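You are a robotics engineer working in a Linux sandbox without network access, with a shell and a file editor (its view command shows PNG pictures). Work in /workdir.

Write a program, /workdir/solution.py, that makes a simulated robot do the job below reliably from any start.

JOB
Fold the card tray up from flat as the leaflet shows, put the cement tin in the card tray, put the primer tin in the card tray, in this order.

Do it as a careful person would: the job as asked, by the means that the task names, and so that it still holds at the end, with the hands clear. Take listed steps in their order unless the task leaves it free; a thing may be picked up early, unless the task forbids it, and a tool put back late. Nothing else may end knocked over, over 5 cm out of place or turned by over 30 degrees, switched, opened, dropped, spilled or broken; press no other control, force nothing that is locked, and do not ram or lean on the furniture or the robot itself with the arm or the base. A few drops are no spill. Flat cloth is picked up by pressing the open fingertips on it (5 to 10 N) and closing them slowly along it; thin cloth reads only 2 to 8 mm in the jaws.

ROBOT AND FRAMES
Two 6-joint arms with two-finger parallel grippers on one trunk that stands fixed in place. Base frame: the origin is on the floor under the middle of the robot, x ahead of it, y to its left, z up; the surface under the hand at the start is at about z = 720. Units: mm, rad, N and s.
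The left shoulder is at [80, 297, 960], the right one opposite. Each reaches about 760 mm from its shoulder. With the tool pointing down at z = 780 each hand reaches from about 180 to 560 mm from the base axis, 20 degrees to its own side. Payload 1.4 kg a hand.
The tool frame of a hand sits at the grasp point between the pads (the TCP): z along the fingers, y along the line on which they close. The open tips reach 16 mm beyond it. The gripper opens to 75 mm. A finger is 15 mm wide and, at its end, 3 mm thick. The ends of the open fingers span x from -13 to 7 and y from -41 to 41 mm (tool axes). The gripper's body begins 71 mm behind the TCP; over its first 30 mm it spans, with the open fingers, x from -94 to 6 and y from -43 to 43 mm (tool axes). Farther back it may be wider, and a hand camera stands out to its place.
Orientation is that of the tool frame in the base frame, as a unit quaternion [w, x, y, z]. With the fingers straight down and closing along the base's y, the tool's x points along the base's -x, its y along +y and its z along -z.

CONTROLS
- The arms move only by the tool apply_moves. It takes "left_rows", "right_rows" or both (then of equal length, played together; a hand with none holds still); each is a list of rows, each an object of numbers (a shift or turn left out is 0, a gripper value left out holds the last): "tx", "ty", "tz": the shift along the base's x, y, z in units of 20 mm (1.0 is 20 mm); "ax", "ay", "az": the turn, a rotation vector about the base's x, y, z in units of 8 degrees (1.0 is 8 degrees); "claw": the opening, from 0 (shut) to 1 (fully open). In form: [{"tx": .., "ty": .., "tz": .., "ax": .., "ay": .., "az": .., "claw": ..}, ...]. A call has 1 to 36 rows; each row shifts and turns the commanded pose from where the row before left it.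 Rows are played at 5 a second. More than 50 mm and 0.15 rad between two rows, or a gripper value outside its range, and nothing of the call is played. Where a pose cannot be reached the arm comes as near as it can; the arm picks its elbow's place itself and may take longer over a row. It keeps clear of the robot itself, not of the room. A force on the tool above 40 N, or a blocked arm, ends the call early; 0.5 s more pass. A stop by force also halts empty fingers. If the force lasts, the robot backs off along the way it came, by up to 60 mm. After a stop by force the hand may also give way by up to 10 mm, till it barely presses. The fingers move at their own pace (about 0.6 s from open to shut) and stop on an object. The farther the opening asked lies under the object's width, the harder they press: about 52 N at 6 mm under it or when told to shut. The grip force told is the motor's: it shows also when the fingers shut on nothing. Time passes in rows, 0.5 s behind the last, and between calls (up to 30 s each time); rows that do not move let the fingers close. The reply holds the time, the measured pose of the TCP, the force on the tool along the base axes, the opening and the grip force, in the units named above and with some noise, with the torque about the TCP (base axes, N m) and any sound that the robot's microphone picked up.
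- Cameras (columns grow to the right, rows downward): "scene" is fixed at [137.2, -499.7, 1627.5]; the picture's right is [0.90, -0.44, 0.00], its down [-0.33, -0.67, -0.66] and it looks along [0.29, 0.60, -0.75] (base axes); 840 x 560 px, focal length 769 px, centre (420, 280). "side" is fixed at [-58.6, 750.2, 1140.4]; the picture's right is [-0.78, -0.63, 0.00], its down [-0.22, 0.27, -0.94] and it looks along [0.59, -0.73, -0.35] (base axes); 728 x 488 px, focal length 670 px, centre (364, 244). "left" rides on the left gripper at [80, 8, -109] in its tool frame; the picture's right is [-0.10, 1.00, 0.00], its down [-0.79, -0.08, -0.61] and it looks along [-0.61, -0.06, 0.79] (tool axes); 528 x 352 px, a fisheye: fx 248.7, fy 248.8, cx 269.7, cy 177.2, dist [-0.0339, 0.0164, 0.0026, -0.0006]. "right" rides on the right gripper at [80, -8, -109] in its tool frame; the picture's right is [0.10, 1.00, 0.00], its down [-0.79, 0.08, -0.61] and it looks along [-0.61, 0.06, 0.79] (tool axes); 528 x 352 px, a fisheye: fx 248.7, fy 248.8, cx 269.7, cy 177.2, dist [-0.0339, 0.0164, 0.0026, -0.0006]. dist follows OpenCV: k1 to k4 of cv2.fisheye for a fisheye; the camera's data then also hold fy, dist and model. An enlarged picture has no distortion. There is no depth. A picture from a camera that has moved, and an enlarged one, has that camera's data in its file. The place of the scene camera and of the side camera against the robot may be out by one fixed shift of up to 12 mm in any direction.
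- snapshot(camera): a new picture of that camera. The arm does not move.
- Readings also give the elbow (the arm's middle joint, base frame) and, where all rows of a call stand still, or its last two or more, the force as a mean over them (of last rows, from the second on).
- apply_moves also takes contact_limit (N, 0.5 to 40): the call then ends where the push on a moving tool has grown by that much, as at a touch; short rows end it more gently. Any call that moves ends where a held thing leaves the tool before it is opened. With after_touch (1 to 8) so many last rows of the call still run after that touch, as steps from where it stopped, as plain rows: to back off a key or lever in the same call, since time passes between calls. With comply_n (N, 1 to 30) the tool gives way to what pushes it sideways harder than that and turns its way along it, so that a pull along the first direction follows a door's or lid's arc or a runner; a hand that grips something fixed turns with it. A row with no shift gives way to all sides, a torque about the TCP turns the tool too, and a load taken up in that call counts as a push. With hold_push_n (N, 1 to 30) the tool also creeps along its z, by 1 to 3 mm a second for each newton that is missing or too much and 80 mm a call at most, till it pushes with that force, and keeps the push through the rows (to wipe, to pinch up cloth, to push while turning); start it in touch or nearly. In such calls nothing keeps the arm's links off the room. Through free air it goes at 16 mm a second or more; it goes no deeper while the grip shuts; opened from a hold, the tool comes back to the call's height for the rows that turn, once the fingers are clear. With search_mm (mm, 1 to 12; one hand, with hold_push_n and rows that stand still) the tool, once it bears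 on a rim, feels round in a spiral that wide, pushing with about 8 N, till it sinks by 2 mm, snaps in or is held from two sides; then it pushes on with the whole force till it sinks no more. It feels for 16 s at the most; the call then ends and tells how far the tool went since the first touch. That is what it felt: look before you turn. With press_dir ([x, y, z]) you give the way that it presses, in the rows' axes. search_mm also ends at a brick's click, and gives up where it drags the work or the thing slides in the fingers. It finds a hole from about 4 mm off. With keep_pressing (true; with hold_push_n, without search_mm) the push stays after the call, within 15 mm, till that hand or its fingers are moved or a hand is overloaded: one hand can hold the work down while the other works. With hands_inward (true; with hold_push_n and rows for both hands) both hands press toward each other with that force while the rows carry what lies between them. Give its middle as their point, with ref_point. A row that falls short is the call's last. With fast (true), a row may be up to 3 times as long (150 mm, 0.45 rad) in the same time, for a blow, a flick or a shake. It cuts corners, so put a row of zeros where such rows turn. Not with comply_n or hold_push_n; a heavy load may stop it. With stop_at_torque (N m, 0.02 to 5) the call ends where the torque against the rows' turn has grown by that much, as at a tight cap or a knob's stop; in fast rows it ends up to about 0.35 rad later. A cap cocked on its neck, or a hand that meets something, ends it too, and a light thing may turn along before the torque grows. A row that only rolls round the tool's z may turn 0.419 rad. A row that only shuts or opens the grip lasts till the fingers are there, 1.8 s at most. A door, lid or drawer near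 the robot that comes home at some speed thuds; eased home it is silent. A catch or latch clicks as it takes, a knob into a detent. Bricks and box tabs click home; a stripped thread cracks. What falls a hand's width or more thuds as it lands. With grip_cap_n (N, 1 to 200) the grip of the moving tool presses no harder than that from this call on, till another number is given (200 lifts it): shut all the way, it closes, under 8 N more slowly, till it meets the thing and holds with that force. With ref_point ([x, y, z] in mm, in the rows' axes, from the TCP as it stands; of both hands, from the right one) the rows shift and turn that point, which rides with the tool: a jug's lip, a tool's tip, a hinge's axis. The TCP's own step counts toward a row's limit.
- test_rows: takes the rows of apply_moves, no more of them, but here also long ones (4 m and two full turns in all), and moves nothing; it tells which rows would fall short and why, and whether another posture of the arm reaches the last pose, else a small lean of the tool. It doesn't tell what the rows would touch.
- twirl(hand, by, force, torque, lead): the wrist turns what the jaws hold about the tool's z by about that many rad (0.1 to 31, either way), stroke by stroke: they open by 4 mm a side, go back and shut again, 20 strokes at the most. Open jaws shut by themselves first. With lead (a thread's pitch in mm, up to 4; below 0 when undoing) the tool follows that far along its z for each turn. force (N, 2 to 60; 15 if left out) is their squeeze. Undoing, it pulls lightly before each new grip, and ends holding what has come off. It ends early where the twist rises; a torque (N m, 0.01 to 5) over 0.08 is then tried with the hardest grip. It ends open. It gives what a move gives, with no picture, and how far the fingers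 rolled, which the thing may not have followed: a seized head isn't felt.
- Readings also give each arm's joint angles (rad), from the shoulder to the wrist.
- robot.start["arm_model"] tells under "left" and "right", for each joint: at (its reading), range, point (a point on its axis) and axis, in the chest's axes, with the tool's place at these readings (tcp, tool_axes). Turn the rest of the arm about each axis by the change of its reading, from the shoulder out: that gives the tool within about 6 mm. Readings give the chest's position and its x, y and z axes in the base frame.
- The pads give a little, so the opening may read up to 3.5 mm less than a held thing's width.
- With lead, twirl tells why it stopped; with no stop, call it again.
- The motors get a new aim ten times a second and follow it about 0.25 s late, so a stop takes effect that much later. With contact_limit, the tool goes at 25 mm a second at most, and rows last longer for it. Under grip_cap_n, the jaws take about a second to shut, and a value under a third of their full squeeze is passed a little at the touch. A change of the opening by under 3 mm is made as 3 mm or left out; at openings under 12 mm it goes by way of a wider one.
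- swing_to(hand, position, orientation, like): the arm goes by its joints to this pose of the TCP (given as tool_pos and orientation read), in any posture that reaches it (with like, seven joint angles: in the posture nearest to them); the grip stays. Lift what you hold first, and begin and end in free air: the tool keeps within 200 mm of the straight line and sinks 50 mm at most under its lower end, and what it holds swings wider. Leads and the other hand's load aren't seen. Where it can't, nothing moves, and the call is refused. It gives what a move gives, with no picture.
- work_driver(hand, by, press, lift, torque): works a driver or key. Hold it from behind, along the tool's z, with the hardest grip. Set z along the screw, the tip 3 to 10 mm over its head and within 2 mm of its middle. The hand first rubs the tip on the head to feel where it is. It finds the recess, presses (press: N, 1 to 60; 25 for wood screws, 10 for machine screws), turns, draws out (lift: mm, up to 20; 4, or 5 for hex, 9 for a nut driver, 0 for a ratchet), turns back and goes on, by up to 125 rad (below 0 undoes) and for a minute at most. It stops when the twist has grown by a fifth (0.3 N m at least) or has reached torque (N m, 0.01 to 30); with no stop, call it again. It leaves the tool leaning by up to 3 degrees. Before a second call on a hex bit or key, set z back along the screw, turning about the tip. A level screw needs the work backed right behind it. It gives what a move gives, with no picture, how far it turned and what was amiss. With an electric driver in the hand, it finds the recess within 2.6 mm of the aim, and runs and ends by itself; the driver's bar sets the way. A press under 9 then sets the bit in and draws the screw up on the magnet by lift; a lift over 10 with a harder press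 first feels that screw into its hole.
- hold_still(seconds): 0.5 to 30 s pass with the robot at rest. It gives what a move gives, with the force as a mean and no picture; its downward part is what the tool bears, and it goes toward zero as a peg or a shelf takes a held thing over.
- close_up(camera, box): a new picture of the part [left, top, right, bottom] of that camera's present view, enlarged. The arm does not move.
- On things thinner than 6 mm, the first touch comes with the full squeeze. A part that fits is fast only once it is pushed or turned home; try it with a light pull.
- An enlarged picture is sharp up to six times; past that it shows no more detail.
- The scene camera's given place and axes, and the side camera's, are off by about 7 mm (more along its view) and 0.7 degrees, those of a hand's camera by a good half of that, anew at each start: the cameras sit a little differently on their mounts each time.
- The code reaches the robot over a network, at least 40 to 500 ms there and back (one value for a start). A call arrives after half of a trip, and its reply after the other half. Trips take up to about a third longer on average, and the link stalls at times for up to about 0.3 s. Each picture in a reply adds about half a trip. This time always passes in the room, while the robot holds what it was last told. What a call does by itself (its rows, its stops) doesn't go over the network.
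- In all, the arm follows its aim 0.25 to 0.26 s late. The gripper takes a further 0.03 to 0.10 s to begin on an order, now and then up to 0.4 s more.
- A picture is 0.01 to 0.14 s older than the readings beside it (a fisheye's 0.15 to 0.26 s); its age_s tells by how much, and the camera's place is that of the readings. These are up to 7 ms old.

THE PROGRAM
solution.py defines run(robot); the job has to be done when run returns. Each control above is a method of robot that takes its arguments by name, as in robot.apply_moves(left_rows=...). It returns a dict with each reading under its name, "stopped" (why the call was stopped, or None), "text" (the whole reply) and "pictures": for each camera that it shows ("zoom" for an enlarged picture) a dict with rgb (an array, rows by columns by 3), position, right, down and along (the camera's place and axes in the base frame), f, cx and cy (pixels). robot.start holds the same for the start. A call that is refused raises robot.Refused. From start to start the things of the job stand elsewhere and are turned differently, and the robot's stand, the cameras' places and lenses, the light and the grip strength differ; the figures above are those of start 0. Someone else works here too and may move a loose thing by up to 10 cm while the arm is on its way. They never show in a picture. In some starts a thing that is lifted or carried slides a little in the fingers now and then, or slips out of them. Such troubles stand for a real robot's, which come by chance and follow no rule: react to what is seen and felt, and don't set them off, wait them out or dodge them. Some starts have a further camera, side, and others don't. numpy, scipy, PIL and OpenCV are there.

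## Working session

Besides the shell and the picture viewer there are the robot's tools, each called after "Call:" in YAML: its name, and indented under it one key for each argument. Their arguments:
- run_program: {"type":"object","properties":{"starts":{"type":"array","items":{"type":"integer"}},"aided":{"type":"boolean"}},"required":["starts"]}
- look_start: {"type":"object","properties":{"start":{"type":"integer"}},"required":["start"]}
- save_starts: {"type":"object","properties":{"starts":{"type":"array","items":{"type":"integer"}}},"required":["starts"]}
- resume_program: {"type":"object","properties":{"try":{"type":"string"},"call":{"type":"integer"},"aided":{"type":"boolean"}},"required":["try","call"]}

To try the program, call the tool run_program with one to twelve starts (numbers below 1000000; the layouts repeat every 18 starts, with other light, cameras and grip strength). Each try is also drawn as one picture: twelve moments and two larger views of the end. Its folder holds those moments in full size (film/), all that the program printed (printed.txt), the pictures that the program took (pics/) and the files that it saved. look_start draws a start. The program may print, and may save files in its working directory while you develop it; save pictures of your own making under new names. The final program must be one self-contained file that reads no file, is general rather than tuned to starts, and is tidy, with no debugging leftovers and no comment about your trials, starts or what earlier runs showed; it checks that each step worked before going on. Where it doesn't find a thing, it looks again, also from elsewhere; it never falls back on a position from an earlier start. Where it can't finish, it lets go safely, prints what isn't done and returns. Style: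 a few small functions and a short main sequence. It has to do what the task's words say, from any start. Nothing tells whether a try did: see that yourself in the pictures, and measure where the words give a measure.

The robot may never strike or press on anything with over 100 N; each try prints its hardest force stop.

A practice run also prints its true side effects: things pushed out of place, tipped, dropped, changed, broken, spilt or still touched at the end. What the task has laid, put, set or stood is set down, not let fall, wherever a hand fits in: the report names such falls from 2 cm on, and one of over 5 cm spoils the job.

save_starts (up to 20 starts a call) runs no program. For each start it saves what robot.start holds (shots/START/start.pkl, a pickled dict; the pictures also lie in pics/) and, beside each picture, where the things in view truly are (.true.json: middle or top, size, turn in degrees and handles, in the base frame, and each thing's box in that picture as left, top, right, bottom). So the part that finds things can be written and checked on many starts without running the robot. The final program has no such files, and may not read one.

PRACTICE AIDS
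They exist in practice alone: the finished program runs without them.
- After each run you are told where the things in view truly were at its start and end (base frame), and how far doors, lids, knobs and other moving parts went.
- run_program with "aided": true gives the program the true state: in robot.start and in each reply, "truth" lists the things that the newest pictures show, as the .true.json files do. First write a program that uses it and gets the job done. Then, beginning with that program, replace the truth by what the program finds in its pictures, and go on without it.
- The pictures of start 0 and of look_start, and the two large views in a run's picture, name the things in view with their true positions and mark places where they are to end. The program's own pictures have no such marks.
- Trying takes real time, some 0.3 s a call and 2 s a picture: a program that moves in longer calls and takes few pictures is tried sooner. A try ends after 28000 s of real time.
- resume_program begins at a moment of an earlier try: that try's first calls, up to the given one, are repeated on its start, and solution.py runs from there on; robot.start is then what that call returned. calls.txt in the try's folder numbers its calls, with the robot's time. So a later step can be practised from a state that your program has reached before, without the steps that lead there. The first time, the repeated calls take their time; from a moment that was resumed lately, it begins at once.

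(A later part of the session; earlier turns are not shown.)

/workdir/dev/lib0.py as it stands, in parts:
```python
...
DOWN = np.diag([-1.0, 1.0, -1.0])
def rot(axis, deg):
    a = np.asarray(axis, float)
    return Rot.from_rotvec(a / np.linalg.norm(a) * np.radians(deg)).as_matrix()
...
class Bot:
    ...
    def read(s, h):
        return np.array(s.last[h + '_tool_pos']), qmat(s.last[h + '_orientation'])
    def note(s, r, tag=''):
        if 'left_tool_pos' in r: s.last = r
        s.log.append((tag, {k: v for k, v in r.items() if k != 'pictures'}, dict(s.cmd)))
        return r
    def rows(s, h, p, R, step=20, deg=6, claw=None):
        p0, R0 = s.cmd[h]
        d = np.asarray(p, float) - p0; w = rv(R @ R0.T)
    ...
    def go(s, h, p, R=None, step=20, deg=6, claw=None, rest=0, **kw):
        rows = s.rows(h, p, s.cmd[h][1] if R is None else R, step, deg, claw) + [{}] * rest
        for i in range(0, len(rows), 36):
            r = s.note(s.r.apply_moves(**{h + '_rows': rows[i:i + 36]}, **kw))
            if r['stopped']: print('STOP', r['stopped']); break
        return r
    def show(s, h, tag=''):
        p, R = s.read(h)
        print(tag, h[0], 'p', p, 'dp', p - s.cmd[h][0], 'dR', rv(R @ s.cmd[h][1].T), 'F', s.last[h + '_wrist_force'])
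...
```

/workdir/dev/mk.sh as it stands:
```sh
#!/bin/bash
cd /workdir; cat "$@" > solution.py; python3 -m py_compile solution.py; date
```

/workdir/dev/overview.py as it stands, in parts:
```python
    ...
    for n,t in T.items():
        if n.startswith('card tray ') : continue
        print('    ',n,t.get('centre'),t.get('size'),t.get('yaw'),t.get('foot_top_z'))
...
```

```bash
cd /workdir && head -8 runs/003_start6/printed.txt; cat > dev/m.py <<'EOF'
#!/usr/bin/env python3
"""montage: m.py out cols width files..."""
import sys
from PIL import Image, ImageDraw
out, cols, w = sys.argv[1], int(sys.argv[2]), int(sys.argv[3]); fs = sys.argv[4:]
h = w * 2 // 3
im = Image.new('RGB', (w * cols, h * ((len(fs) + cols - 1) // cols)))
for i, f in enumerate(fs):
    a = Image.open(f).convert('RGB'); s = min(w / a.width, h / a.height)
    a = a.resize((int(a.width * s), int(a.height * s)), Image.LANCZOS)
    ImageDraw.Draw(a).text((3, 3), f.split('/')[-1][:-4], fill=(255, 0, 255))
    im.paste(a, ((i % cols) * w, (i // cols) * h))
im.save(out)
EOF
chmod +x dev/m.py; cd runs/003_start6; ../../dev/m.py ../../dev/t.png 2 700 top.png topz.png topz1.png s1.png; cat pics/*zoom.json
```

```text
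a l p [328.4 299.8 931.2] dp [-1.6 -0.2  1.2] dR [-0.1  0.2 -0.1] F [-1.0, 0.8, 1.4]
same l p [328.3 299.8 931.3] dp [-1.7 -0.2  1.3] dR [-0.1  0.2 -0.2] F [-1.0, 0.6, -0.6]
same l p [328.4 299.8 931.3] dp [-1.6 -0.2  1.3] dR [-0.1  0.2 -0.2] F [0.1, 0.4, 0.1]
dn l p [329.3 299.7 930.2] dp [-0.7 -0.3  2.2] dR [-0.1 -0.1 -0.1] F [1.0, 0.0, 0.1]
dn l p [329.7 299.8 928.1] dp [-0.3 -0.2  2.1] dR [-0.1  0.  -0.1] F [0.6, -0.1, 0.7]
dn l p [329.7 299.6 925.8] dp [-0.3 -0.4  1.8] dR [-0.1  0.  -0.1] F [0.6, 0.0, 0.4]
dn l p [329.6 300.  923.7] dp [-0.4  0.   1.7] dR [-0.1  0.  -0.1] F [-0.1, 0.5, 1.6]
y l p [328.5 298.6 923. ] dp [-1.5  0.6  1. ] dR [-0.1  0.3 -0.1] F [-4.0, 0.8, -1.5]
{"position": [336.3, 154.6, 1033.0], "right": [0.0969, 0.9948, -0.0328], "down": [0.9335, -0.0794, 0.3498], "along": [0.3453, -0.0644, -0.9362], "f": 123.1, "cx": 263.8, "cy": 263.8, "age_s": 0.196}{"position": [336.3, 154.6, 1033.0], "right": [0.0969, 0.9948, -0.0328], "down": [0.9335, -0.0794, 0.3498], "along": [0.3453, -0.0644, -0.9362], "f": 349.5, "cx": 479.4, "cy": 398.7, "age_s": 0.199}{"position": [336.3, 154.6, 1033.0], "right": [0.0969, 0.9948, -0.0328], "down": [0.9335, -0.0794, 0.3498], "along": [0.3453, -0.0644, -0.9362], "f": 348.5, "cx": 47.0, "cy": 398.6, "age_s": 0.213}
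```

View /workdir/dev/t.png

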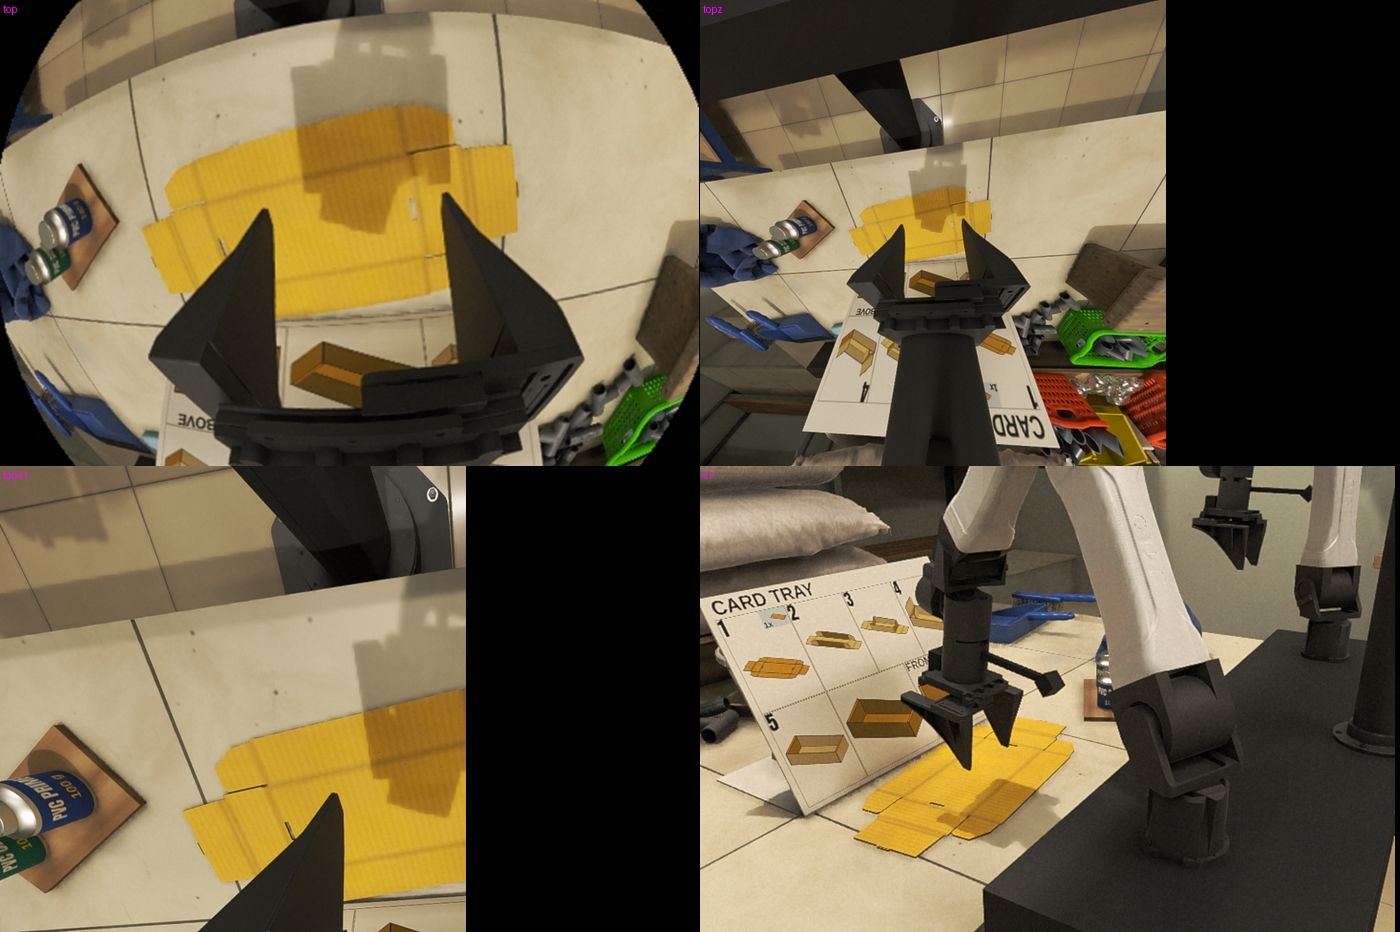

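```bash
cd /workdir && cat > dev/rect.py <<'EOF'
import json, numpy as np, cv2
cam=json.load(open('runs/002_start8/pics/004_zoom.json')); im=cv2.imread('runs/002_start8/a_tab.png')
yaw=np.radians(112); c=np.array([448,215,722.7]); U=np.array([np.cos(yaw),np.sin(yaw),0]); V=np.array([-np.sin(yaw),np.cos(yaw),0])
S=6
vs=np.arange(-110,110,1/S); us=np.arange(80,230,1/S)
P=c+us[:,None,None]*U+vs[None,:,None]*V-np.array(cam['position'])
x=P@cam['right']/(P@cam['along'])*cam['f']+cam['cx']; y=P@cam['down']/(P@cam['along'])*cam['f']+cam['cy']
o=cv2.remap(im,x.astype('f4'),y.astype('f4'),cv2.INTER_CUBIC)
for u in range(80,230,10):
    cv2.line(o,(0,(u-80)*S),(o.shape[1],(u-80)*S),(255,0,0),1); cv2.putText(o,str(u),(0,(u-80)*S-2),0,.45,(255,255,255))
for v in range(-110,110,10):
    cv2.line(o,((v+110)*S,0),((v+110)*S,o.shape[0]),(255,0,0),1); cv2.putText(o,str(v),((v+110)*S+2,12),0,.45,(255,255,255))
cv2.imwrite('dev/t.png',o)
# pivots in tray axes, averaged over starts
acc={}
for s in range(18):
    T={}
    for cn in ['scene','left','right','side']:
        for t in json.load(open(f'shots/{s}/pics/000_{cn}.true.json'))['things']: T.setdefault(t['name'],t)
    c=np.array(T['card tray']['centre'][:2]); 
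    a=np.array(T['card tray right wall top']['pivot'][:2] if 'card tray right wall top' in T else c)-c
    if 'card tray left wall top' not in T or not a.any(): continue
    U=np.array(T['card tray right wall top']['pivot'][:2])-np.array(T['card tray left wall top']['pivot'][:2]); U/=np.linalg.norm(U); V=np.array([-U[1],U[0]])
    for n,t in T.items():
        for k in ('centre','pivot'):
            if n.startswith('card tray ') and k in t:
                d=np.array(t[k][:2])-c; acc.setdefault((n.replace('left','').replace('right','').replace('front','').replace('back','').replace('  ',' ').replace('  ',' '),k),[]).append([abs(d@U),abs(d@V),t[k][2]])
for k,v in acc.items(): print(k,np.round(np.mean(v,0),2),len(v))
EOF
python3 dev/rect.py
```

```text
('card tray wall', 'centre') [3.800e-01 7.566e+01 7.210e+02] 28
('card tray wall', 'pivot') [2.600e-01 5.154e+01 7.210e+02] 28
('card tray ear', 'centre') [127.06  74.11 721.  ] 52
('card tray ear', 'pivot') [104.8   76.22 721.  ] 52
('card tray outer wall', 'centre') [1.3251e+02 3.7000e-01 7.2100e+02] 28
('card tray outer wall', 'pivot') [1.0832e+02 3.7000e-01 7.2100e+02] 28
('card tray wall top', 'centre') [1.5981e+02 3.6000e-01 7.2100e+02] 28
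('card tray wall top', 'pivot') [1.5633e+02 3.0000e-01 7.2100e+02] 28
('card tray inner wall', 'centre') [1.8647e+02 3.6000e-01 7.2100e+02] 18
('card tray inner wall', 'pivot') [1.63e+02 3.20e-01 7.21e+02] 18
```

View /workdir/dev/t.png

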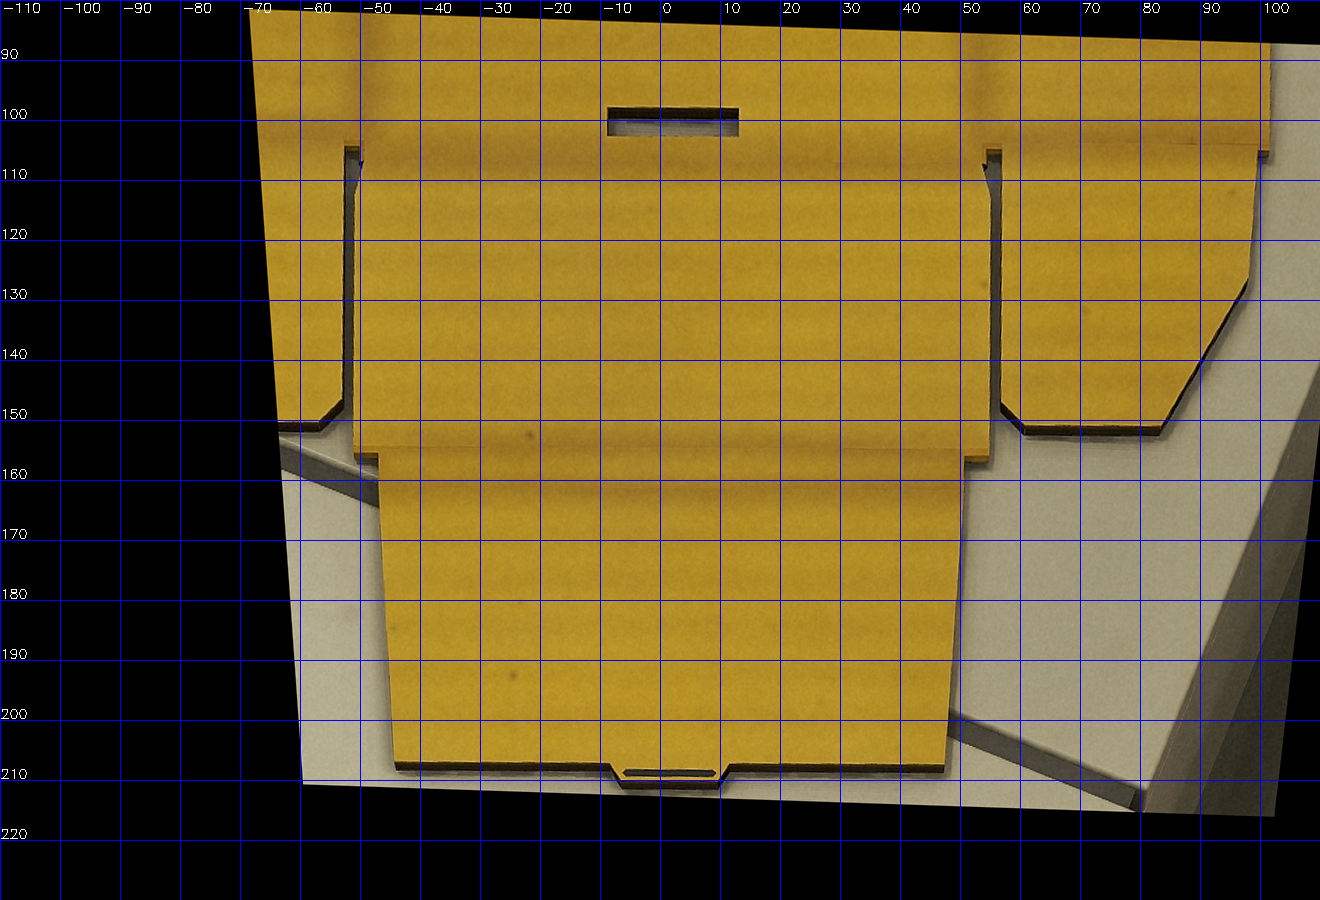

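```bash
cd /workdir && cat > dev/kin.py <<'EOF'
class Chain:
    """Forward and inverse kinematics of one arm."""
    def __init__(self, start, hand):
        m = start['arm_model'][hand]
        use = [0, 1, 3, 4, 5, 6]
        chest = np.array(start['chest position'])
        self.use = use
        self.at = np.array(m['at'])[use]
        self.limits = np.array(m['range'])[use]
        self.points = np.array(m['point'])[use] + chest
        self.axes = np.array(m['axis'])[use]
        self.axes /= np.linalg.norm(self.axes, axis=1)[:, None]
        self.tcp = np.array(m['tcp']) + chest
        self.tool = Rot.from_matrix(np.array(m['tool_axes']).T).as_matrix()
    def forward(self, q):
        turns = Rot.from_rotvec(self.axes * (q - self.at)[:, None]).as_matrix()
        R, t, axes, points = np.eye(3), np.zeros(3), [], []
        for turn, axis, point in zip(turns, self.axes, self.points):
            axes.append(R @ axis); points.append(R @ point + t)
            R, t = R @ turn, R @ (point - turn @ point) + t
        return R @ self.tcp + t, R @ self.tool, np.array(axes), np.array(points)
    def inverse(self, p, R, q=None, margin=0.03):
        if q is None:
            q = self.at.copy()
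        for _ in range(60):
            p0, R0, axes, points = self.forward(q)
            e = np.r_[(p - p0) / 200, Rot.from_matrix(R @ R0.T).as_rotvec()]
            if np.abs(e).max() < 1e-3:
                return q
            J = np.r_[np.cross(axes, p0 - points).T / 200, axes.T]
            dq = np.linalg.solve(J.T @ J + 1e-3 * np.eye(6), J.T @ e)
            q = np.clip(q + dq * min(1, 0.4 / np.abs(dq).max()), self.limits[:, 0] + margin, self.limits[:, 1] - margin)
        return None
EOF
cat > dev/t_reach.py <<'EOF'
exec(open('dev/lib0.py').read()); exec(open('dev/kin.py').read())
st=pickle.load(open('shots/0/start.pkl','rb'))
C=Chain(st,'left'); 
p,R,a,pts=C.forward(C.at); print((pts-p)@R, a@R)
print(np.linalg.norm(np.diff(pts,axis=0),axis=1))
for z in (736,800,860):
  for roll in (0,90):
    out=[]
    for tilt in (-45,-30,-15,0,15,30,45,60,75):
        R=rot(Y,-tilt)@rot(Z,roll)@DOWN
        ok=[r for r in range(100,900,10) if C.inverse(np.array([60+r,300,z]),R) is not None]
        out.append((tilt,min(ok),max(ok)) if ok else (tilt,))
    print(z,roll,out)
for tilt in (15,30,45,60,75):
    R=rot(X,-tilt)@DOWN
    ok=[r for r in range(100,900,10) if C.inverse(np.array([60+r,300,736]),R) is not None]
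    print('side',tilt,min(ok),max(ok), C.inverse(np.array([60+380,300,736]),R))
EOF
python3 dev/t_reach.py
```

```text
[[ 314.5   61.3    9.7]
 [ 294.6   57.8  -31.1]
 [ 202.    41.7 -277.8]
 [ -44.    -0.1 -240.3]
 [ -82.9   -6.6 -166.2]
 [ -44.     0.  -131. ]] [[ 0.   0.   1. ]
 [-0.2  1.  -0. ]
 [-0.2  1.  -0. ]
 [-0.2  1.  -0. ]
 [-1.  -0.2 -0. ]
 [ 0.  -0.  -1. ]]
[ 45.5 264.  252.3  83.9  52.9]
736 0 [(-45, 100, 280), (-30, 100, 350), (-15, 100, 430), (0, 100, 490), (15, 130, 550), (30, 200, 610), (45, 250, 670), (60, 350, 710), (75, 480, 740)]
736 90 [(-45, 100, 300), (-30, 100, 380), (-15, 100, 460), (0, 110, 530), (15, 170, 590), (30, 230, 650), (45, 270, 700), (60, 100, 730), (75, 100, 740)]
800 0 [(-45, 100, 250), (-30, 100, 330), (-15, 100, 410), (0, 100, 480), (15, 100, 540), (30, 170, 610), (45, 250, 670), (60, 300, 720), (75, 430, 750)]
800 90 [(-45, 100, 260), (-30, 100, 360), (-15, 100, 450), (0, 100, 520), (15, 130, 590), (30, 210, 650), (45, 280, 700), (60, 100, 740), (75, 100, 750)]
860 0 [(-45, 100, 210), (-30, 100, 290), (-15, 100, 380), (0, 100, 470), (15, 100, 530), (30, 100, 600), (45, 140, 660), (60, 280, 710), (75, 340, 750)]
860 90 [(-45, 100, 210), (-30, 100, 310), (-15, 100, 420), (0, 100, 510), (15, 100, 570), (30, 100, 640), (45, 100, 690), (60, 100, 740), (75, 100, 760)]
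side 15 100 480 [-0.1  0.9  1.6  0.7  1.3 -0.1]
side 30 100 470 [-0.2  1.   1.5  0.8  1.1 -0.2]
side 45 100 460 [-0.3  1.1  1.3  0.9  0.8 -0.4]
side 60 100 420 [-0.3  1.3  1.1  1.2  0.6 -0.6]
side 75 100 310 None
```

```bash
cd /workdir && cat >> dev/lib0.py <<'EOF'
def project(pic, P):
    d = np.asarray(P, float) - pic['position']
    x, y, z = d @ pic['right'], d @ pic['down'], d @ pic['along']
    if pic.get('model') == 'fisheye':
        r = np.hypot(x, y) + 1e-9; t = np.arctan2(r, z); k = pic['dist']
        s = t * (1 + k[0] * t**2 + k[1] * t**4 + k[2] * t**6 + k[3] * t**8) / r
        return np.stack([pic['cx'] + pic['f'] * x * s, pic['cy'] + pic['fy'] * y * s], -1)
    return np.stack([pic['cx'] + pic['f'] * x / z, pic['cy'] + pic['f'] * y / z], -1)
def zoom(b, cam, P, half, name):
    pic = b.r.start['pictures'][cam]
    c = project(pic, P); w = half * pic['f'] / np.linalg.norm(np.asarray(P) - pic['position'])
    H, W = pic['rgb'].shape[:2]
    return b.pic(cam, name, [float(max(0, c[0] - 1.5 * w)), float(max(0, c[1] - w)), float(min(W, c[0] + 1.5 * w)), float(min(H, c[1] + w))])
def angles(b, tag=''):
    s = ' '.join(''.join(w[0] for w in n.split()[2:]) + '=%d' % t['now'] for n, t in sorted(b.truth.items()) if 'now' in t and abs(t['now']) > 0.6)
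    t = b.truth.get('card tray', {})
    print(tag, t.get('centre'), t.get('yaw'), t.get('tilt'), s)
def aim(z, x):
    z = np.asarray(z, float) / np.linalg.norm(z); x = np.asarray(x, float); x = x - z * (x @ z); x /= np.linalg.norm(x)
    return np.stack([x, np.cross(z, x), z], 1)
EOF
cat > dev/e2.py <<'EOF'
def run(robot):
    b = Bot(robot)
    L, Rr = 'left', 'right'
    C = Chain(robot.start, L)
    cam = robot.start['pictures']['scene']['position']; print(cam)
    P = np.array([400., 120, 830])
    for nm, cm in (('scene', cam), ('side', robot.start['pictures']['side']['position'])):
        v = cm - P; v /= np.linalg.norm(v)
        z = -Z - v * (-Z @ v)
        for k, x in enumerate([v, np.cross(v, z), -np.cross(v, z), -v]):
            R = aim(z, x)
            if C.inverse(P, R) is None: print(nm, k, 'no'); continue
            r = b.note(robot.swing_to(hand=L, position=P.tolist(), orientation=np.roll(Rot.from_matrix(R).as_quat(), 1).tolist()))
            b.cmd[L] = b.read(L)
            b.go(L, P, R, claw=0.3, rest=3)
            zoom(b, nm, P - 40 * R[:, 2], 75, f'f_{nm}{k}')
            zoom(b, nm, P, 30, f'g_{nm}{k}')
EOF
dev/mk.sh dev/lib0.py dev/kin.py dev/e2.py
```

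```text
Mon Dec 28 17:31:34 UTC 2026
```

Call:
run_program:
  starts: [6]
  aided: true

```text
start 6: the program ran to its end; ended at 13 s after 16 calls; force stops 0; side effects: none; picture: runs/004_start6/film.png
truly, at the start (base frame, mm): card tray middle [444.0, 86.0, 721.0], turned -84.0 degrees; cement tin middle [438.0, -319.0, 764.0], turned 29.0 degrees; card tray inside top [448.0, 87.0, 723.0], turned -84.0 degrees; primer tin middle [389.0, -232.0, 764.0], turned 29.0 degrees; blue t-shirt middle [463.0, -556.0, 765.0], its own corners (two of the hem, then the upper outer ends) [[563.0, -600.0, 722.0], [530.0, -581.0, 721.0], [560.0, -516.0, 750.0], [560.0, -531.0, 724.0]], the middle of its top edge [405.0, -534.0, 798.0], 12% lying open; card tray left inner wall middle [424.0, 272.0, 721.0], turned to -0.0 degrees (shut 90.0, open 0.0); card tray left wall top middle [427.0, 245.0, 721.0], turned to -0.0 degrees (shut 90.0, open 0.0); card tray left front ear middle [357.0, 205.0, 721.0], turned to 0.0 degrees (shut 90.0, open 0.0); tin board middle [413.0, -275.0, 724.0], turned 29.0 degrees; card tray left outer wall middle [430.0, 218.0, 721.0], turned to 0.0 degrees (shut 90.0, open 0.0); card tray left back ear middle [504.0, 221.0, 721.0], turned to 0.0 degrees (shut 90.0, open 0.0)
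truly, at the end (base frame, mm): card tray middle [444.0, 86.0, 721.0], turned -84.0 degrees; cement tin middle [438.0, -319.0, 764.0], turned 29.0 degrees; card tray inside top [448.0, 87.0, 723.0], turned -84.0 degrees; primer tin middle [389.0, -232.0, 764.0], turned 29.0 degrees; card tray front wall middle [369.0, 78.0, 721.0], turned to -0.0 degrees (shut 90.0, open 0.0); card tray left front ear middle [357.0, 205.0, 721.0], turned to 0.0 degrees (shut 90.0, open 0.0); card tray left outer wall middle [430.0, 218.0, 721.0], turned to 0.0 degrees (shut 90.0, open 0.0); card tray back wall middle [519.0, 94.0, 721.0], turned to -0.0 degrees (shut 90.0, open 0.0); card tray left wall top middle [427.0, 245.0, 721.0], turned to -0.0 degrees (shut 90.0, open 0.0); card tray left back ear middle [504.0, 221.0, 721.0], turned to 0.0 degrees (shut 90.0, open 0.0); card tray left inner wall middle [424.0, 272.0, 721.0], turned to -0.0 degrees (shut 90.0, open 0.0); card tray right front ear middle [384.0, -48.0, 721.0], turned to 0.0 degrees (shut 90.0, open 0.0); card tray right outer wall middle [458.0, -45.0, 721.0], turned to 0.0 degrees (shut 90.0, open 0.0); card tray right back ear middle [531.0, -32.0, 721.0], turned to 0.0 degrees (shut 90.0, open 0.0); card tray right wall top middle [461.0, -73.0, 721.0], turned to -0.0 degrees (shut 90.0, open 0.0); leaflet middle [650.0, 90.0, 853.0], turned -90.0 degrees
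truly, parts that move: card tray left inner wall turns from 90 (shut) to 0 (open) degrees: -0 at the start, -0 to -0 on the way, -0 at the end; card tray left wall top turns from 90 (shut) to 0 (open) degrees: -0 at the start, -0 to -0 on the way, -0 at the end; card tray left front ear turns from 90 (shut) to 0 (open) degrees: 0 at the start, 0 to 0 on the way, 0 at the end; card tray left outer wall turns from 90 (shut) to 0 (open) degrees: 0 at the start, 0 to 0 on the way, 0 at the end; card tray left back ear turns from 90 (shut) to 0 (open) degrees: 0 at the start, 0 to 0 on the way, 0 at the end; card tray front wall turns from 90 (shut) to 0 (open) degrees: -0 at the start, -0 to -0 on the way, -0 at the end; card tray back wall turns from 90 (shut) to 0 (open) degrees: -0 at the start, -0 to -0 on the way, -0 at the end; card tray right front ear turns from 90 (shut) to 0 (open) degrees: 0 at the start, 0 to 0 on the way, 0 at the end
[ 611.3 -693.7 1451.1]
scene 0 no
scene 1 no
side 0 no
side 3 no
```

```bash
cd /workdir/runs/004_start6; ls *.png; ../../dev/m.py ../../dev/t.png 3 560 f_*.png g_side*.png
```

```text
f_scene2.png
f_scene3.png
f_side1.png
f_side2.png
film.png
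g_scene2.png
g_scene3.png
g_side1.png
g_side2.png
```

View /workdir/dev/t.png

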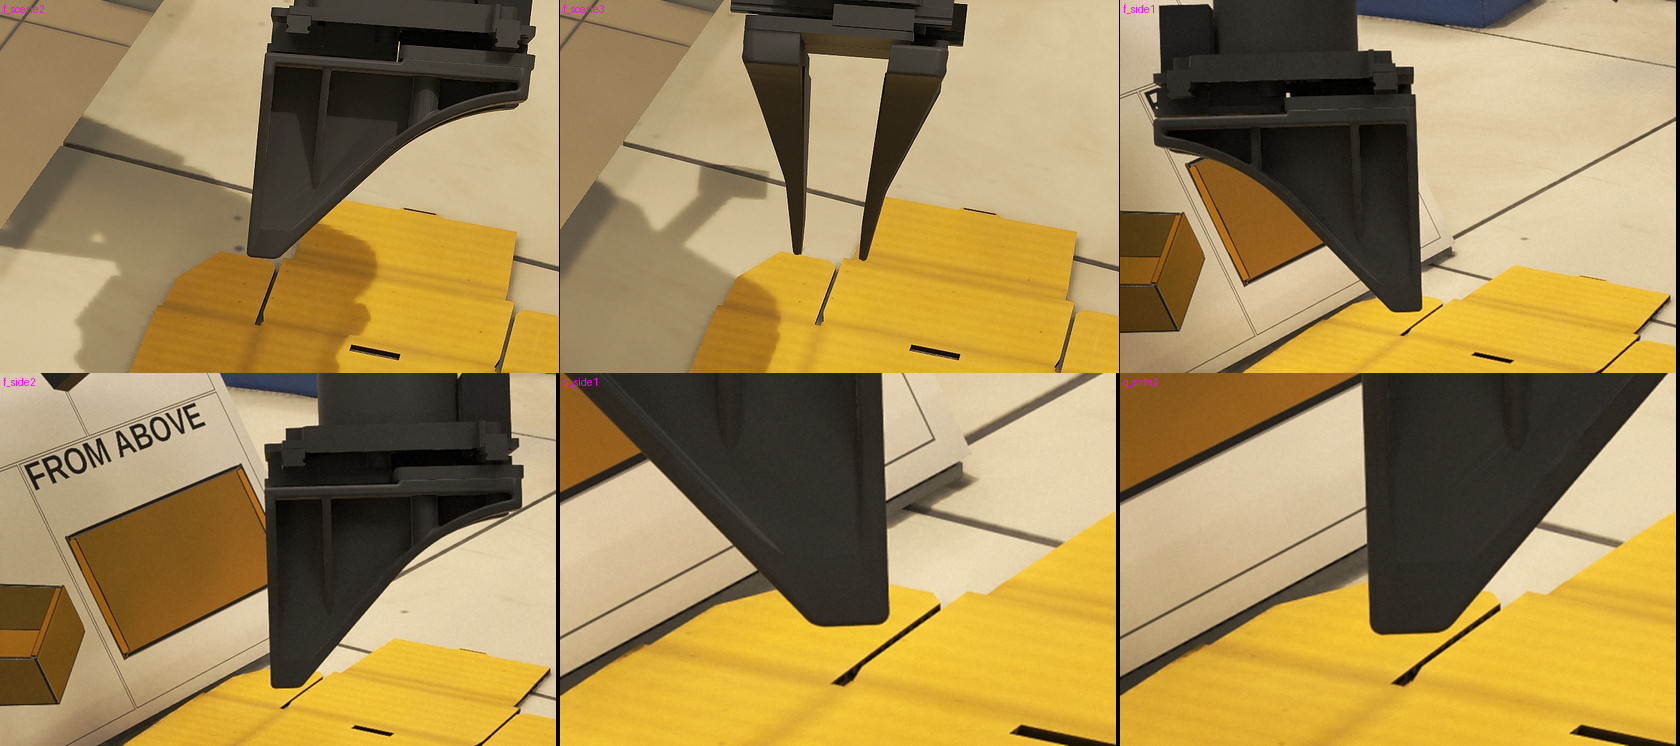

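```bash
cd /workdir
cat > dev/e3.py <<'EOF'
def resync(b, h):
    b.cmd[h] = b.read(h)
def run(robot):
    b = Bot(robot)
    L, Rr = 'left', 'right'
    c = np.array([444., 86, 720]); U = rot(Z, -84) @ X; V = np.cross(Z, U)
    T = lambda u, v, w: c + u * U + v * V + w * Z
    def look(tag):
        zoom(b, 'scene', T(0, -30, 30), 110, tag); angles(b, tag); b.show(L)
    d = T(75, 0, 0) - [60, -300, 720]; d /= np.linalg.norm(d)
    RR = aim(-Z + 0.55 * d, -d)
    b.go(Rr, [300, -300, 950], DOWN, claw=0)
    b.go(Rr, T(75, 0, 150), RR)
    b.go(Rr, T(75, 0, 20) - 16 * RR[:, 2], RR)
    r = b.note(robot.apply_moves(right_rows=[{}] * 15, hold_push_n=12, keep_pressing=True, press_dir=[0, 0, -1])); print(r['text'][-400:]); b.show(Rr, 'hold')
    RL = aim(-Z + 0.27 * V, -U)
    tip = lambda P: P - 16 * RL[:, 2]
    b.go(L, T(-50, -115, 150), RL, claw=0)
    b.go(L, tip(T(-50, -115, 15)))
    b.go(L, tip(T(-50, -115, -10)), step=2, contact_limit=3); b.show(L, 'touch'); resync(b, L)
    w0 = (b.read(L)[0] + 16 * RL[:, 2] - c)[2] - 1
    look('a0')
    for v in (-105, -100, -96, -92):
        b.go(L, tip(T(-50, v, w0)), step=3); b.show(L, v)
    look('a1')
    for k, a in enumerate((15, 30, 50, 70, 90)):
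        rr = 42 if a < 40 else 36
        b.go(L, tip(T(-50, -54.5 - rr * np.cos(np.radians(a)), w0 + rr * np.sin(np.radians(a)))), step=3)
        look('b%d' % k)
    b.go(L, tip(T(-50, -110, w0 + 36)), step=5); look('c0')
    b.note(robot.hold_still(seconds=10)); look('c1')
EOF
dev/mk.sh dev/lib0.py dev/kin.py dev/e3.py
```

```text
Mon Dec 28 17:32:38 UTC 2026
```

Call:
run_program:
  starts: [6]
  aided: true

```text
start 6: the program ran to its end; ended at 46 s after 27 calls; force stops 0; side effects: sales tray is still touched; picture: runs/005_start6/film.png
truly, at the start (base frame, mm): card tray middle [444.0, 86.0, 721.0], turned -84.0 degrees; cement tin middle [438.0, -319.0, 764.0], turned 29.0 degrees; card tray inside top [448.0, 87.0, 723.0], turned -84.0 degrees; primer tin middle [389.0, -232.0, 764.0], turned 29.0 degrees; blue t-shirt middle [463.0, -556.0, 765.0], its own corners (two of the hem, then the upper outer ends) [[563.0, -600.0, 722.0], [530.0, -581.0, 721.0], [560.0, -516.0, 750.0], [560.0, -531.0, 724.0]], the middle of its top edge [405.0, -534.0, 798.0], 12% lying open; card tray left inner wall middle [424.0, 272.0, 721.0], turned to -0.0 degrees (shut 90.0, open 0.0); card tray left wall top middle [427.0, 245.0, 721.0], turned to -0.0 degrees (shut 90.0, open 0.0); card tray left front ear middle [357.0, 205.0, 721.0], turned to 0.0 degrees (shut 90.0, open 0.0); tin board middle [413.0, -275.0, 724.0], turned 29.0 degrees; card tray left outer wall middle [430.0, 218.0, 721.0], turned to 0.0 degrees (shut 90.0, open 0.0); card tray left back ear middle [504.0, 221.0, 721.0], turned to 0.0 degrees (shut 90.0, open 0.0)
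truly, at the end (base frame, mm): card tray middle [447.0, 89.0, 721.0], turned -84.0 degrees; cement tin middle [438.0, -319.0, 764.0], turned 29.0 degrees; card tray inside top [451.0, 89.0, 723.0], turned -84.0 degrees; primer tin middle [389.0, -232.0, 764.0], turned 29.0 degrees; card tray right outer wall middle [461.0, -43.0, 722.0], turned to 0.0 degrees (shut 90.0, open 0.0); card tray right wall top middle [464.0, -70.0, 722.0], turned to -0.0 degrees (shut 90.0, open 0.0); card tray right front ear middle [387.0, -46.0, 722.0], turned to 0.0 degrees (shut 90.0, open 0.0); card tray right back ear middle [534.0, -30.0, 722.0], turned to 0.0 degrees (shut 90.0, open 0.0); card tray right inner wall middle [467.0, -97.0, 722.0], turned to -0.0 degrees (shut 90.0, open 0.0); card tray front wall middle [372.0, 81.0, 722.0], turned to 0.0 degrees (shut 90.0, open 0.0); card tray left front ear middle [360.0, 207.0, 722.0], turned to 0.0 degrees (shut 90.0, open 0.0); card tray back wall middle [522.0, 97.0, 722.0], turned to 0.0 degrees (shut 90.0, open 0.0); card tray left outer wall middle [433.0, 220.0, 722.0], turned to -0.0 degrees (shut 90.0, open 0.0); card tray left wall top middle [430.0, 248.0, 722.0], turned to -0.0 degrees (shut 90.0, open 0.0); card tray left inner wall middle [427.0, 274.0, 722.0], turned to 0.0 degrees (shut 90.0, open 0.0); leaflet middle [651.0, 90.0, 853.0], turned -90.0 degrees
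truly, parts that move: card tray left inner wall turns from 90 (shut) to 0 (open) degrees: -0 at the start, -0 to -0 on the way, 0 at the end; card tray left wall top turns from 90 (shut) to 0 (open) degrees: -0 at the start, -0 to -0 on the way, -0 at the end; card tray left front ear turns from 90 (shut) to 0 (open) degrees: 0 at the start, 0 to 0 on the way, 0 at the end; card tray left outer wall turns from 90 (shut) to 0 (open) degrees: 0 at the start, 0 to 0 on the way, -0 at the end; card tray left back ear turns from 90 (shut) to 0 (open) degrees: 0 at the start, 0 to 0 on the way, 0 at the end; card tray right inner wall turns from 90 (shut) to 0 (open) degrees: -0 at the start, -0 to -0 on the way, -0 at the end; card tray right front ear turns from 90 (shut) to 0 (open) degrees: 0 at the start, 0 to 0 on the way, 0 at the end; card tray right wall top turns from 90 (shut) to 0 (open) degrees: -0 at the start, -0 to -0 on the way, -0 at the end

right_still pressing with: 12
right_wrist_torque: [-0.04, 0.08, -0.01]
right_opening: 0.0
right_gripper_force: 40.9
right_joint angles: [0.672, 0.859, 0.0, 1.637, 0.127, 1.569, 0.002]
right_elbow: [232.2, -163.0, 1133.0]
right joints allow a turn about the tool's z of: [2.094, -2.094]
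chest position: [-0.1, -0.2, 959.9]
chest axes: [[1.0, 0.0, 0.0003], [0.0, 1.0, 0.0001], [-0.0003, -0.0001, 1.0]]
hold r p [448.2   8.8 742.5] dp [  2.4   2.2 -11.5] dR [ 0.6 -0.7 -0.2] F [-5.3, -3.8, 11.7]
STOP stopped in row 3 (left hand): the force on the tool changed by as much as was asked; the commanded pose now lies on the row's line, as far along as the tool got
touch l p [320.9 123.7 748.2] dp [ 0.6  0.4 22.8] dR [-0.1  0.2  0. ] F [0.9, 0.6, -1.0]
a0 [446.0, 88.0, 721.0] -84.0 0 
 l p [320.9 123.7 748.2] dp [0. 0. 0.] dR [0. 0. 0.] F [0.9, 0.6, -1.0]
-105 l p [329.  123.1 750.5] dp [-1.2 -1.2  3.3] dR [-0.2 -0.4 -0. ] F [0.0, 1.6, -0.1]
-100 l p [335.  124.3 750.8] dp [-0.2 -0.5  3.6] dR [-0.1 -0.4 -0. ] F [-1.7, 0.2, 0.7]
-96 l p [339.8 125.1 751. ] dp [ 0.6 -0.2  3.8] dR [ 0.  -0.5  0.1] F [-2.3, 1.6, 1.5]
-92 l p [343.3 124.8 751.7] dp [ 0.2 -0.9  4.5] dR [-0.1 -0.6  0.1] F [-0.8, 0.5, 0.3]
a1 [447.0, 88.0, 721.0] -84.0 0 
 l p [343.3 124.8 751.7] dp [ 0.2 -0.9  4.5] dR [-0.1 -0.6  0.1] F [-0.8, 0.5, 0.3]
b0 [447.0, 88.0, 721.0] -84.0 0 
 l p [340.8 125.8 759. ] dp [0.7 0.4 0.9] dR [ 0.3 -0.2  0. ] F [0.1, -0.9, -1.5]
b1 [447.0, 88.0, 721.0] -84.0 0 
 l p [340.1 126.7 760. ] dp [-4.2  0.9 -8.2] dR [ 0.3 -0.1 -0. ] F [0.3, 0.1, -1.3]
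b2 [447.0, 88.0, 721.0] -84.0 0 
 l p [340.1 126.7 760. ] dp [-17.3  -0.5 -14.8] dR [ 0.3 -0.1 -0. ] F [0.3, 0.2, -0.5]
b3 [447.0, 88.0, 721.0] -84.0 0 
 l p [340.2 126.6 760.1] dp [-28.   -1.7 -20.9] dR [ 0.3 -0.1 -0. ] F [1.1, 0.9, -0.3]
b4 [447.0, 88.0, 721.0] -84.0 0 
 l p [340.2 126.6 760.1] dp [-40.2  -3.  -23.1] dR [ 0.3 -0.1 -0. ] F [0.1, -0.2, -0.2]
c0 [447.0, 88.0, 721.0] -84.0 0 
 l p [284.5 120.3 760.9] dp [-40.7  -3.5 -22.3] dR [ 0.3  0.4 -0.2] F [1.7, -0.6, -0.6]
c1 [447.0, 89.0, 721.0] -84.0 0 
 l p [284.1 119.9 761.3] dp [-41.1  -3.9 -21.9] dR [ 0.1  0.4 -0.2] F [0.6, -0.4, 0.0]
```

```bash
cd /workdir/runs/005_start6; cat calls.txt | tr '\n' ';'; ../../dev/m.py ../../dev/t.png 2 600 a0.png a1.png b2.png film/08*.png
```

```text
1 2.8 s apply_moves;2 7.0 s apply_moves;3 8.9 s apply_moves;4 12.5 s apply_moves;5 16.6 s apply_moves;6 18.4 s apply_moves;7 19.5 s apply_moves;8 19.6 s close_up;9 21.1 s apply_moves;10 22.2 s apply_moves;11 23.2 s apply_moves;12 24.2 s apply_moves;13 24.3 s close_up;14 25.8 s apply_moves;15 25.9 s close_up;16 27.1 s apply_moves;17 27.3 s close_up;18 28.4 s apply_moves;19 28.6 s close_up;20 30.3 s apply_moves;21 30.4 s close_up;22 32.1 s apply_moves;23 32.2 s close_up;24 35.3 s apply_moves;25 35.5 s close_up;26 46.2 s hold_still;27 46.3 s close_up;
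```

View /workdir/dev/t.png

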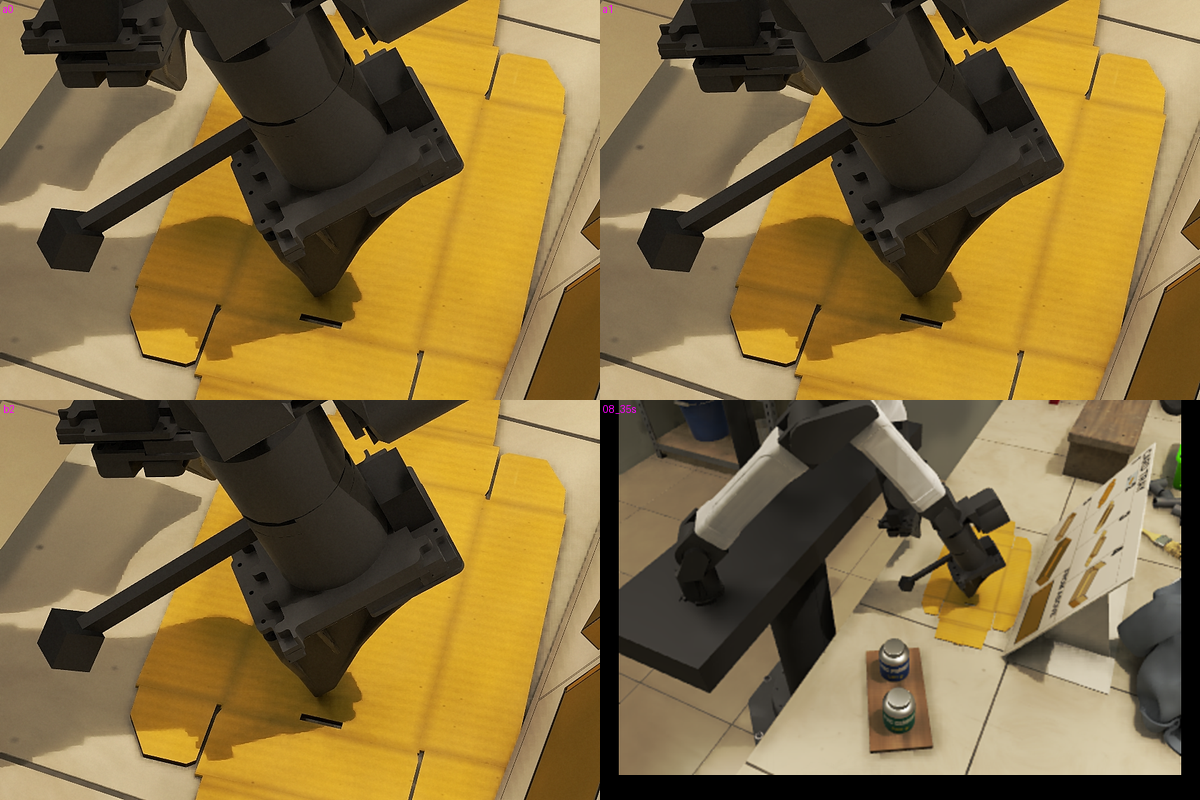

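```bash
cd /workdir && python3 - <<'EOF'
s=open('dev/lib0.py').read()
s=s.replace("""        if 'left_tool_pos' in r: s.last = r
""","""        if 'left_tool_pos' in r: s.last = r
        for l in r['text'].split('\\n'):
            if not l.startswith(('time', 'left_', 'right_', 'chest', 'left joints', 'right joints', 'truth', 'stopped')): print('  NOTE', l[:200])
""")
open('dev/lib0.py','w').write(s)
s=open('dev/e3.py').read()
s=s.replace("T(75,","T(85,").replace("T(-50,","T(-90,").replace("print(r['text'][-400:]); ","").replace("aim(-Z + 0.27 * V, -U)","aim(-Z + 0.27 * V + 0.1 * U, U)")
s=s.replace("b.go(L, tip(T(-90, -115, -10)), step=2, contact_limit=3);","b.note(robot.apply_moves(left_rows=[{}] * 15, hold_push_n=3, press_dir=[0, 0, -1]));")
s=s.replace("[2] - 1\n","[2] - 3\n")
open('dev/e3.py','w').write(s)
EOF
dev/mk.sh dev/lib0.py dev/kin.py dev/e3.py
```

```text
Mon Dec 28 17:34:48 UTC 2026
```

Call:
run_program:
  starts: [6]
  aided: true

```text
start 6: the program ran to its end; ended at 50 s after 27 calls; force stops 0; side effects: sales tray is still touched; picture: runs/006_start6/film.png
truly, at the start (base frame, mm): card tray middle [444.0, 86.0, 721.0], turned -84.0 degrees; cement tin middle [438.0, -319.0, 764.0], turned 29.0 degrees; card tray inside top [448.0, 87.0, 723.0], turned -84.0 degrees; primer tin middle [389.0, -232.0, 764.0], turned 29.0 degrees; blue t-shirt middle [463.0, -556.0, 765.0], its own corners (two of the hem, then the upper outer ends) [[563.0, -600.0, 722.0], [530.0, -581.0, 721.0], [560.0, -516.0, 750.0], [560.0, -531.0, 724.0]], the middle of its top edge [405.0, -534.0, 798.0], 12% lying open; card tray left inner wall middle [424.0, 272.0, 721.0], turned to -0.0 degrees (shut 90.0, open 0.0); card tray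 left wall top middle [427.0, 245.0, 721.0], turned to -0.0 degrees (shut 90.0, open 0.0); card tray left front ear middle [357.0, 205.0, 721.0], turned to 0.0 degrees (shut 90.0, open 0.0); tin board middle [413.0, -275.0, 724.0], turned 29.0 degrees; card tray left outer wall middle [430.0, 218.0, 721.0], turned to 0.0 degrees (shut 90.0, open 0.0); card tray left back ear middle [504.0, 221.0, 721.0], turned to 0.0 degrees (shut 90.0, open 0.0)
truly, at the end (base frame, mm): card tray middle [447.0, 89.0, 721.0], turned -84.0 degrees; cement tin middle [438.0, -319.0, 764.0], turned 29.0 degrees; card tray inside top [451.0, 89.0, 723.0], turned -84.0 degrees; primer tin middle [389.0, -232.0, 764.0], turned 29.0 degrees; card tray right outer wall middle [461.0, -43.0, 722.0], turned to 0.0 degrees (shut 90.0, open 0.0); card tray right wall top middle [464.0, -70.0, 722.0], turned to -0.0 degrees (shut 90.0, open 0.0); card tray left front ear middle [359.0, 207.0, 722.0], turned to 0.0 degrees (shut 90.0, open 0.0); card tray right front ear middle [387.0, -46.0, 722.0], turned to 0.0 degrees (shut 90.0, open 0.0); card tray right back ear middle [534.0, -29.0, 722.0], turned to 0.0 degrees (shut 90.0, open 0.0); card tray right inner wall middle [467.0, -97.0, 722.0], turned to -0.0 degrees (shut 90.0, open 0.0); card tray front wall middle [372.0, 80.0, 722.0], turned to 0.0 degrees (shut 90.0, open 0.0); card tray back wall middle [522.0, 97.0, 722.0], turned to 0.0 degrees (shut 90.0, open 0.0); card tray left outer wall middle [432.0, 220.0, 722.0], turned to 0.0 degrees (shut 90.0, open 0.0); card tray left wall top middle [429.0, 248.0, 722.0], turned to -0.0 degrees (shut 90.0, open 0.0); card tray left inner wall middle [426.0, 274.0, 722.0], turned to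 -0.0 degrees (shut 90.0, open 0.0); card tray left back ear middle [507.0, 223.0, 722.0], turned to 0.0 degrees (shut 90.0, open 0.0)
truly, parts that move: card tray left inner wall turns from 90 (shut) to 0 (open) degrees: -0 at the start, -0 to -0 on the way, -0 at the end; card tray left wall top turns from 90 (shut) to 0 (open) degrees: -0 at the start, -0 to -0 on the way, -0 at the end; card tray left front ear turns from 90 (shut) to 0 (open) degrees: 0 at the start, 0 to 0 on the way, 0 at the end; card tray left outer wall turns from 90 (shut) to 0 (open) degrees: 0 at the start, 0 to 0 on the way, 0 at the end; card tray left back ear turns from 90 (shut) to 0 (open) degrees: 0 at the start, 0 to 0 on the way, 0 at the end; card tray right inner wall turns from 90 (shut) to 0 (open) degrees: -0 at the start, -0 to -0 on the way, -0 at the end; card tray right front ear turns from 90 (shut) to 0 (open) degrees: 0 at the start, 0 to 0 on the way, 0 at the end; card tray right wall top turns from 90 (shut) to 0 (open) degrees: -0 at the start, -0 to -0 on the way, -0 at the end
hold r p [450.2  -2.2 742.1] dp [  3.4   1.  -11.9] dR [ 0.5 -0.6 -0.1] F [-5.4, -3.6, 13.3]
touch l p [316.2 163.6 732.8] dp [  0.3  -1.  -17.6] dR [-0.5  0.1  0.1] F [-1.4, -0.3, 4.2]
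a0 [446.0, 88.0, 721.0] -84.0 0 
 l p [316.2 163.6 732.8] dp [0. 0. 0.] dR [0. 0. 0.] F [-1.4, -0.3, 4.2]
-105 l p [316.9 164.2 732.7] dp [-9.  -1.4  2.9] dR [-0.6  1.3 -0.5] F [-8.0, 3.5, 16.2]
-100 l p [317.3 164.3 732.8] dp [-13.6  -1.8   3. ] dR [-0.9  2.3 -0.9] F [-7.3, 4.0, 18.3]
-96 l p [317.8 164.5 732.8] dp [-17.   -2.1   3. ] dR [-1.2  3.1 -1. ] F [-9.2, 3.6, 18.6]
-92 l p [318.2 164.6 732.9] dp [-20.6  -2.4   3.1] dR [-1.6  3.9 -1.4] F [-9.8, 4.6, 19.9]
a1 [446.0, 88.0, 721.0] -84.0 0 
 l p [318.2 164.6 732.9] dp [-20.6  -2.4   3.1] dR [-1.6  3.9 -1.4] F [-9.8, 4.6, 19.9]
b0 [446.0, 88.0, 721.0] -84.0 0 
 l p [320.9 167.8 733.4] dp [-14.9   1.1  -7.3] dR [-0.   2.9 -0.8] F [1.1, -1.1, -2.3]
b1 [446.0, 88.0, 721.0] -84.0 0 
 l p [336.5 167.3 745.6] dp [-3.4  0.2 -5.2] dR [ 0.2  0.5 -0.3] F [-0.4, -0.2, -1.9]
b2 [446.0, 88.0, 721.0] -84.0 0 
 l p [351.6 168.8 753.5] dp [-1.5  0.3 -3.9] dR [0.3 0.2 0.1] F [0.7, 0.2, -1.3]
b3 [447.0, 88.0, 721.0] -84.0 0 
 l p [362.6 170.3 759.8] dp [-1.3  0.7 -3.8] dR [0.6 0.1 0.1] F [-0.5, -0.1, -0.4]
b4 [447.0, 88.0, 721.0] -84.0 0 
 l p [375.9 171.9 763.7] dp [-0.2  1.  -2.1] dR [ 0.7 -0.3  0.1] F [-0.8, -1.2, 1.1]
c0 [447.0, 89.0, 721.0] -84.0 0 
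 l p [319.1 165.6 762.2] dp [-1.8  0.5 -3.6] dR [ 0.3  0.3 -0.1] F [0.7, 1.6, 1.4]
c1 [447.0, 89.0, 721.0] -84.0 0 
 l p [318.9 165.7 762.2] dp [-2.   0.6 -3.6] dR [ 0.3  0.3 -0.1] F [0.4, -0.4, -0.3]
```

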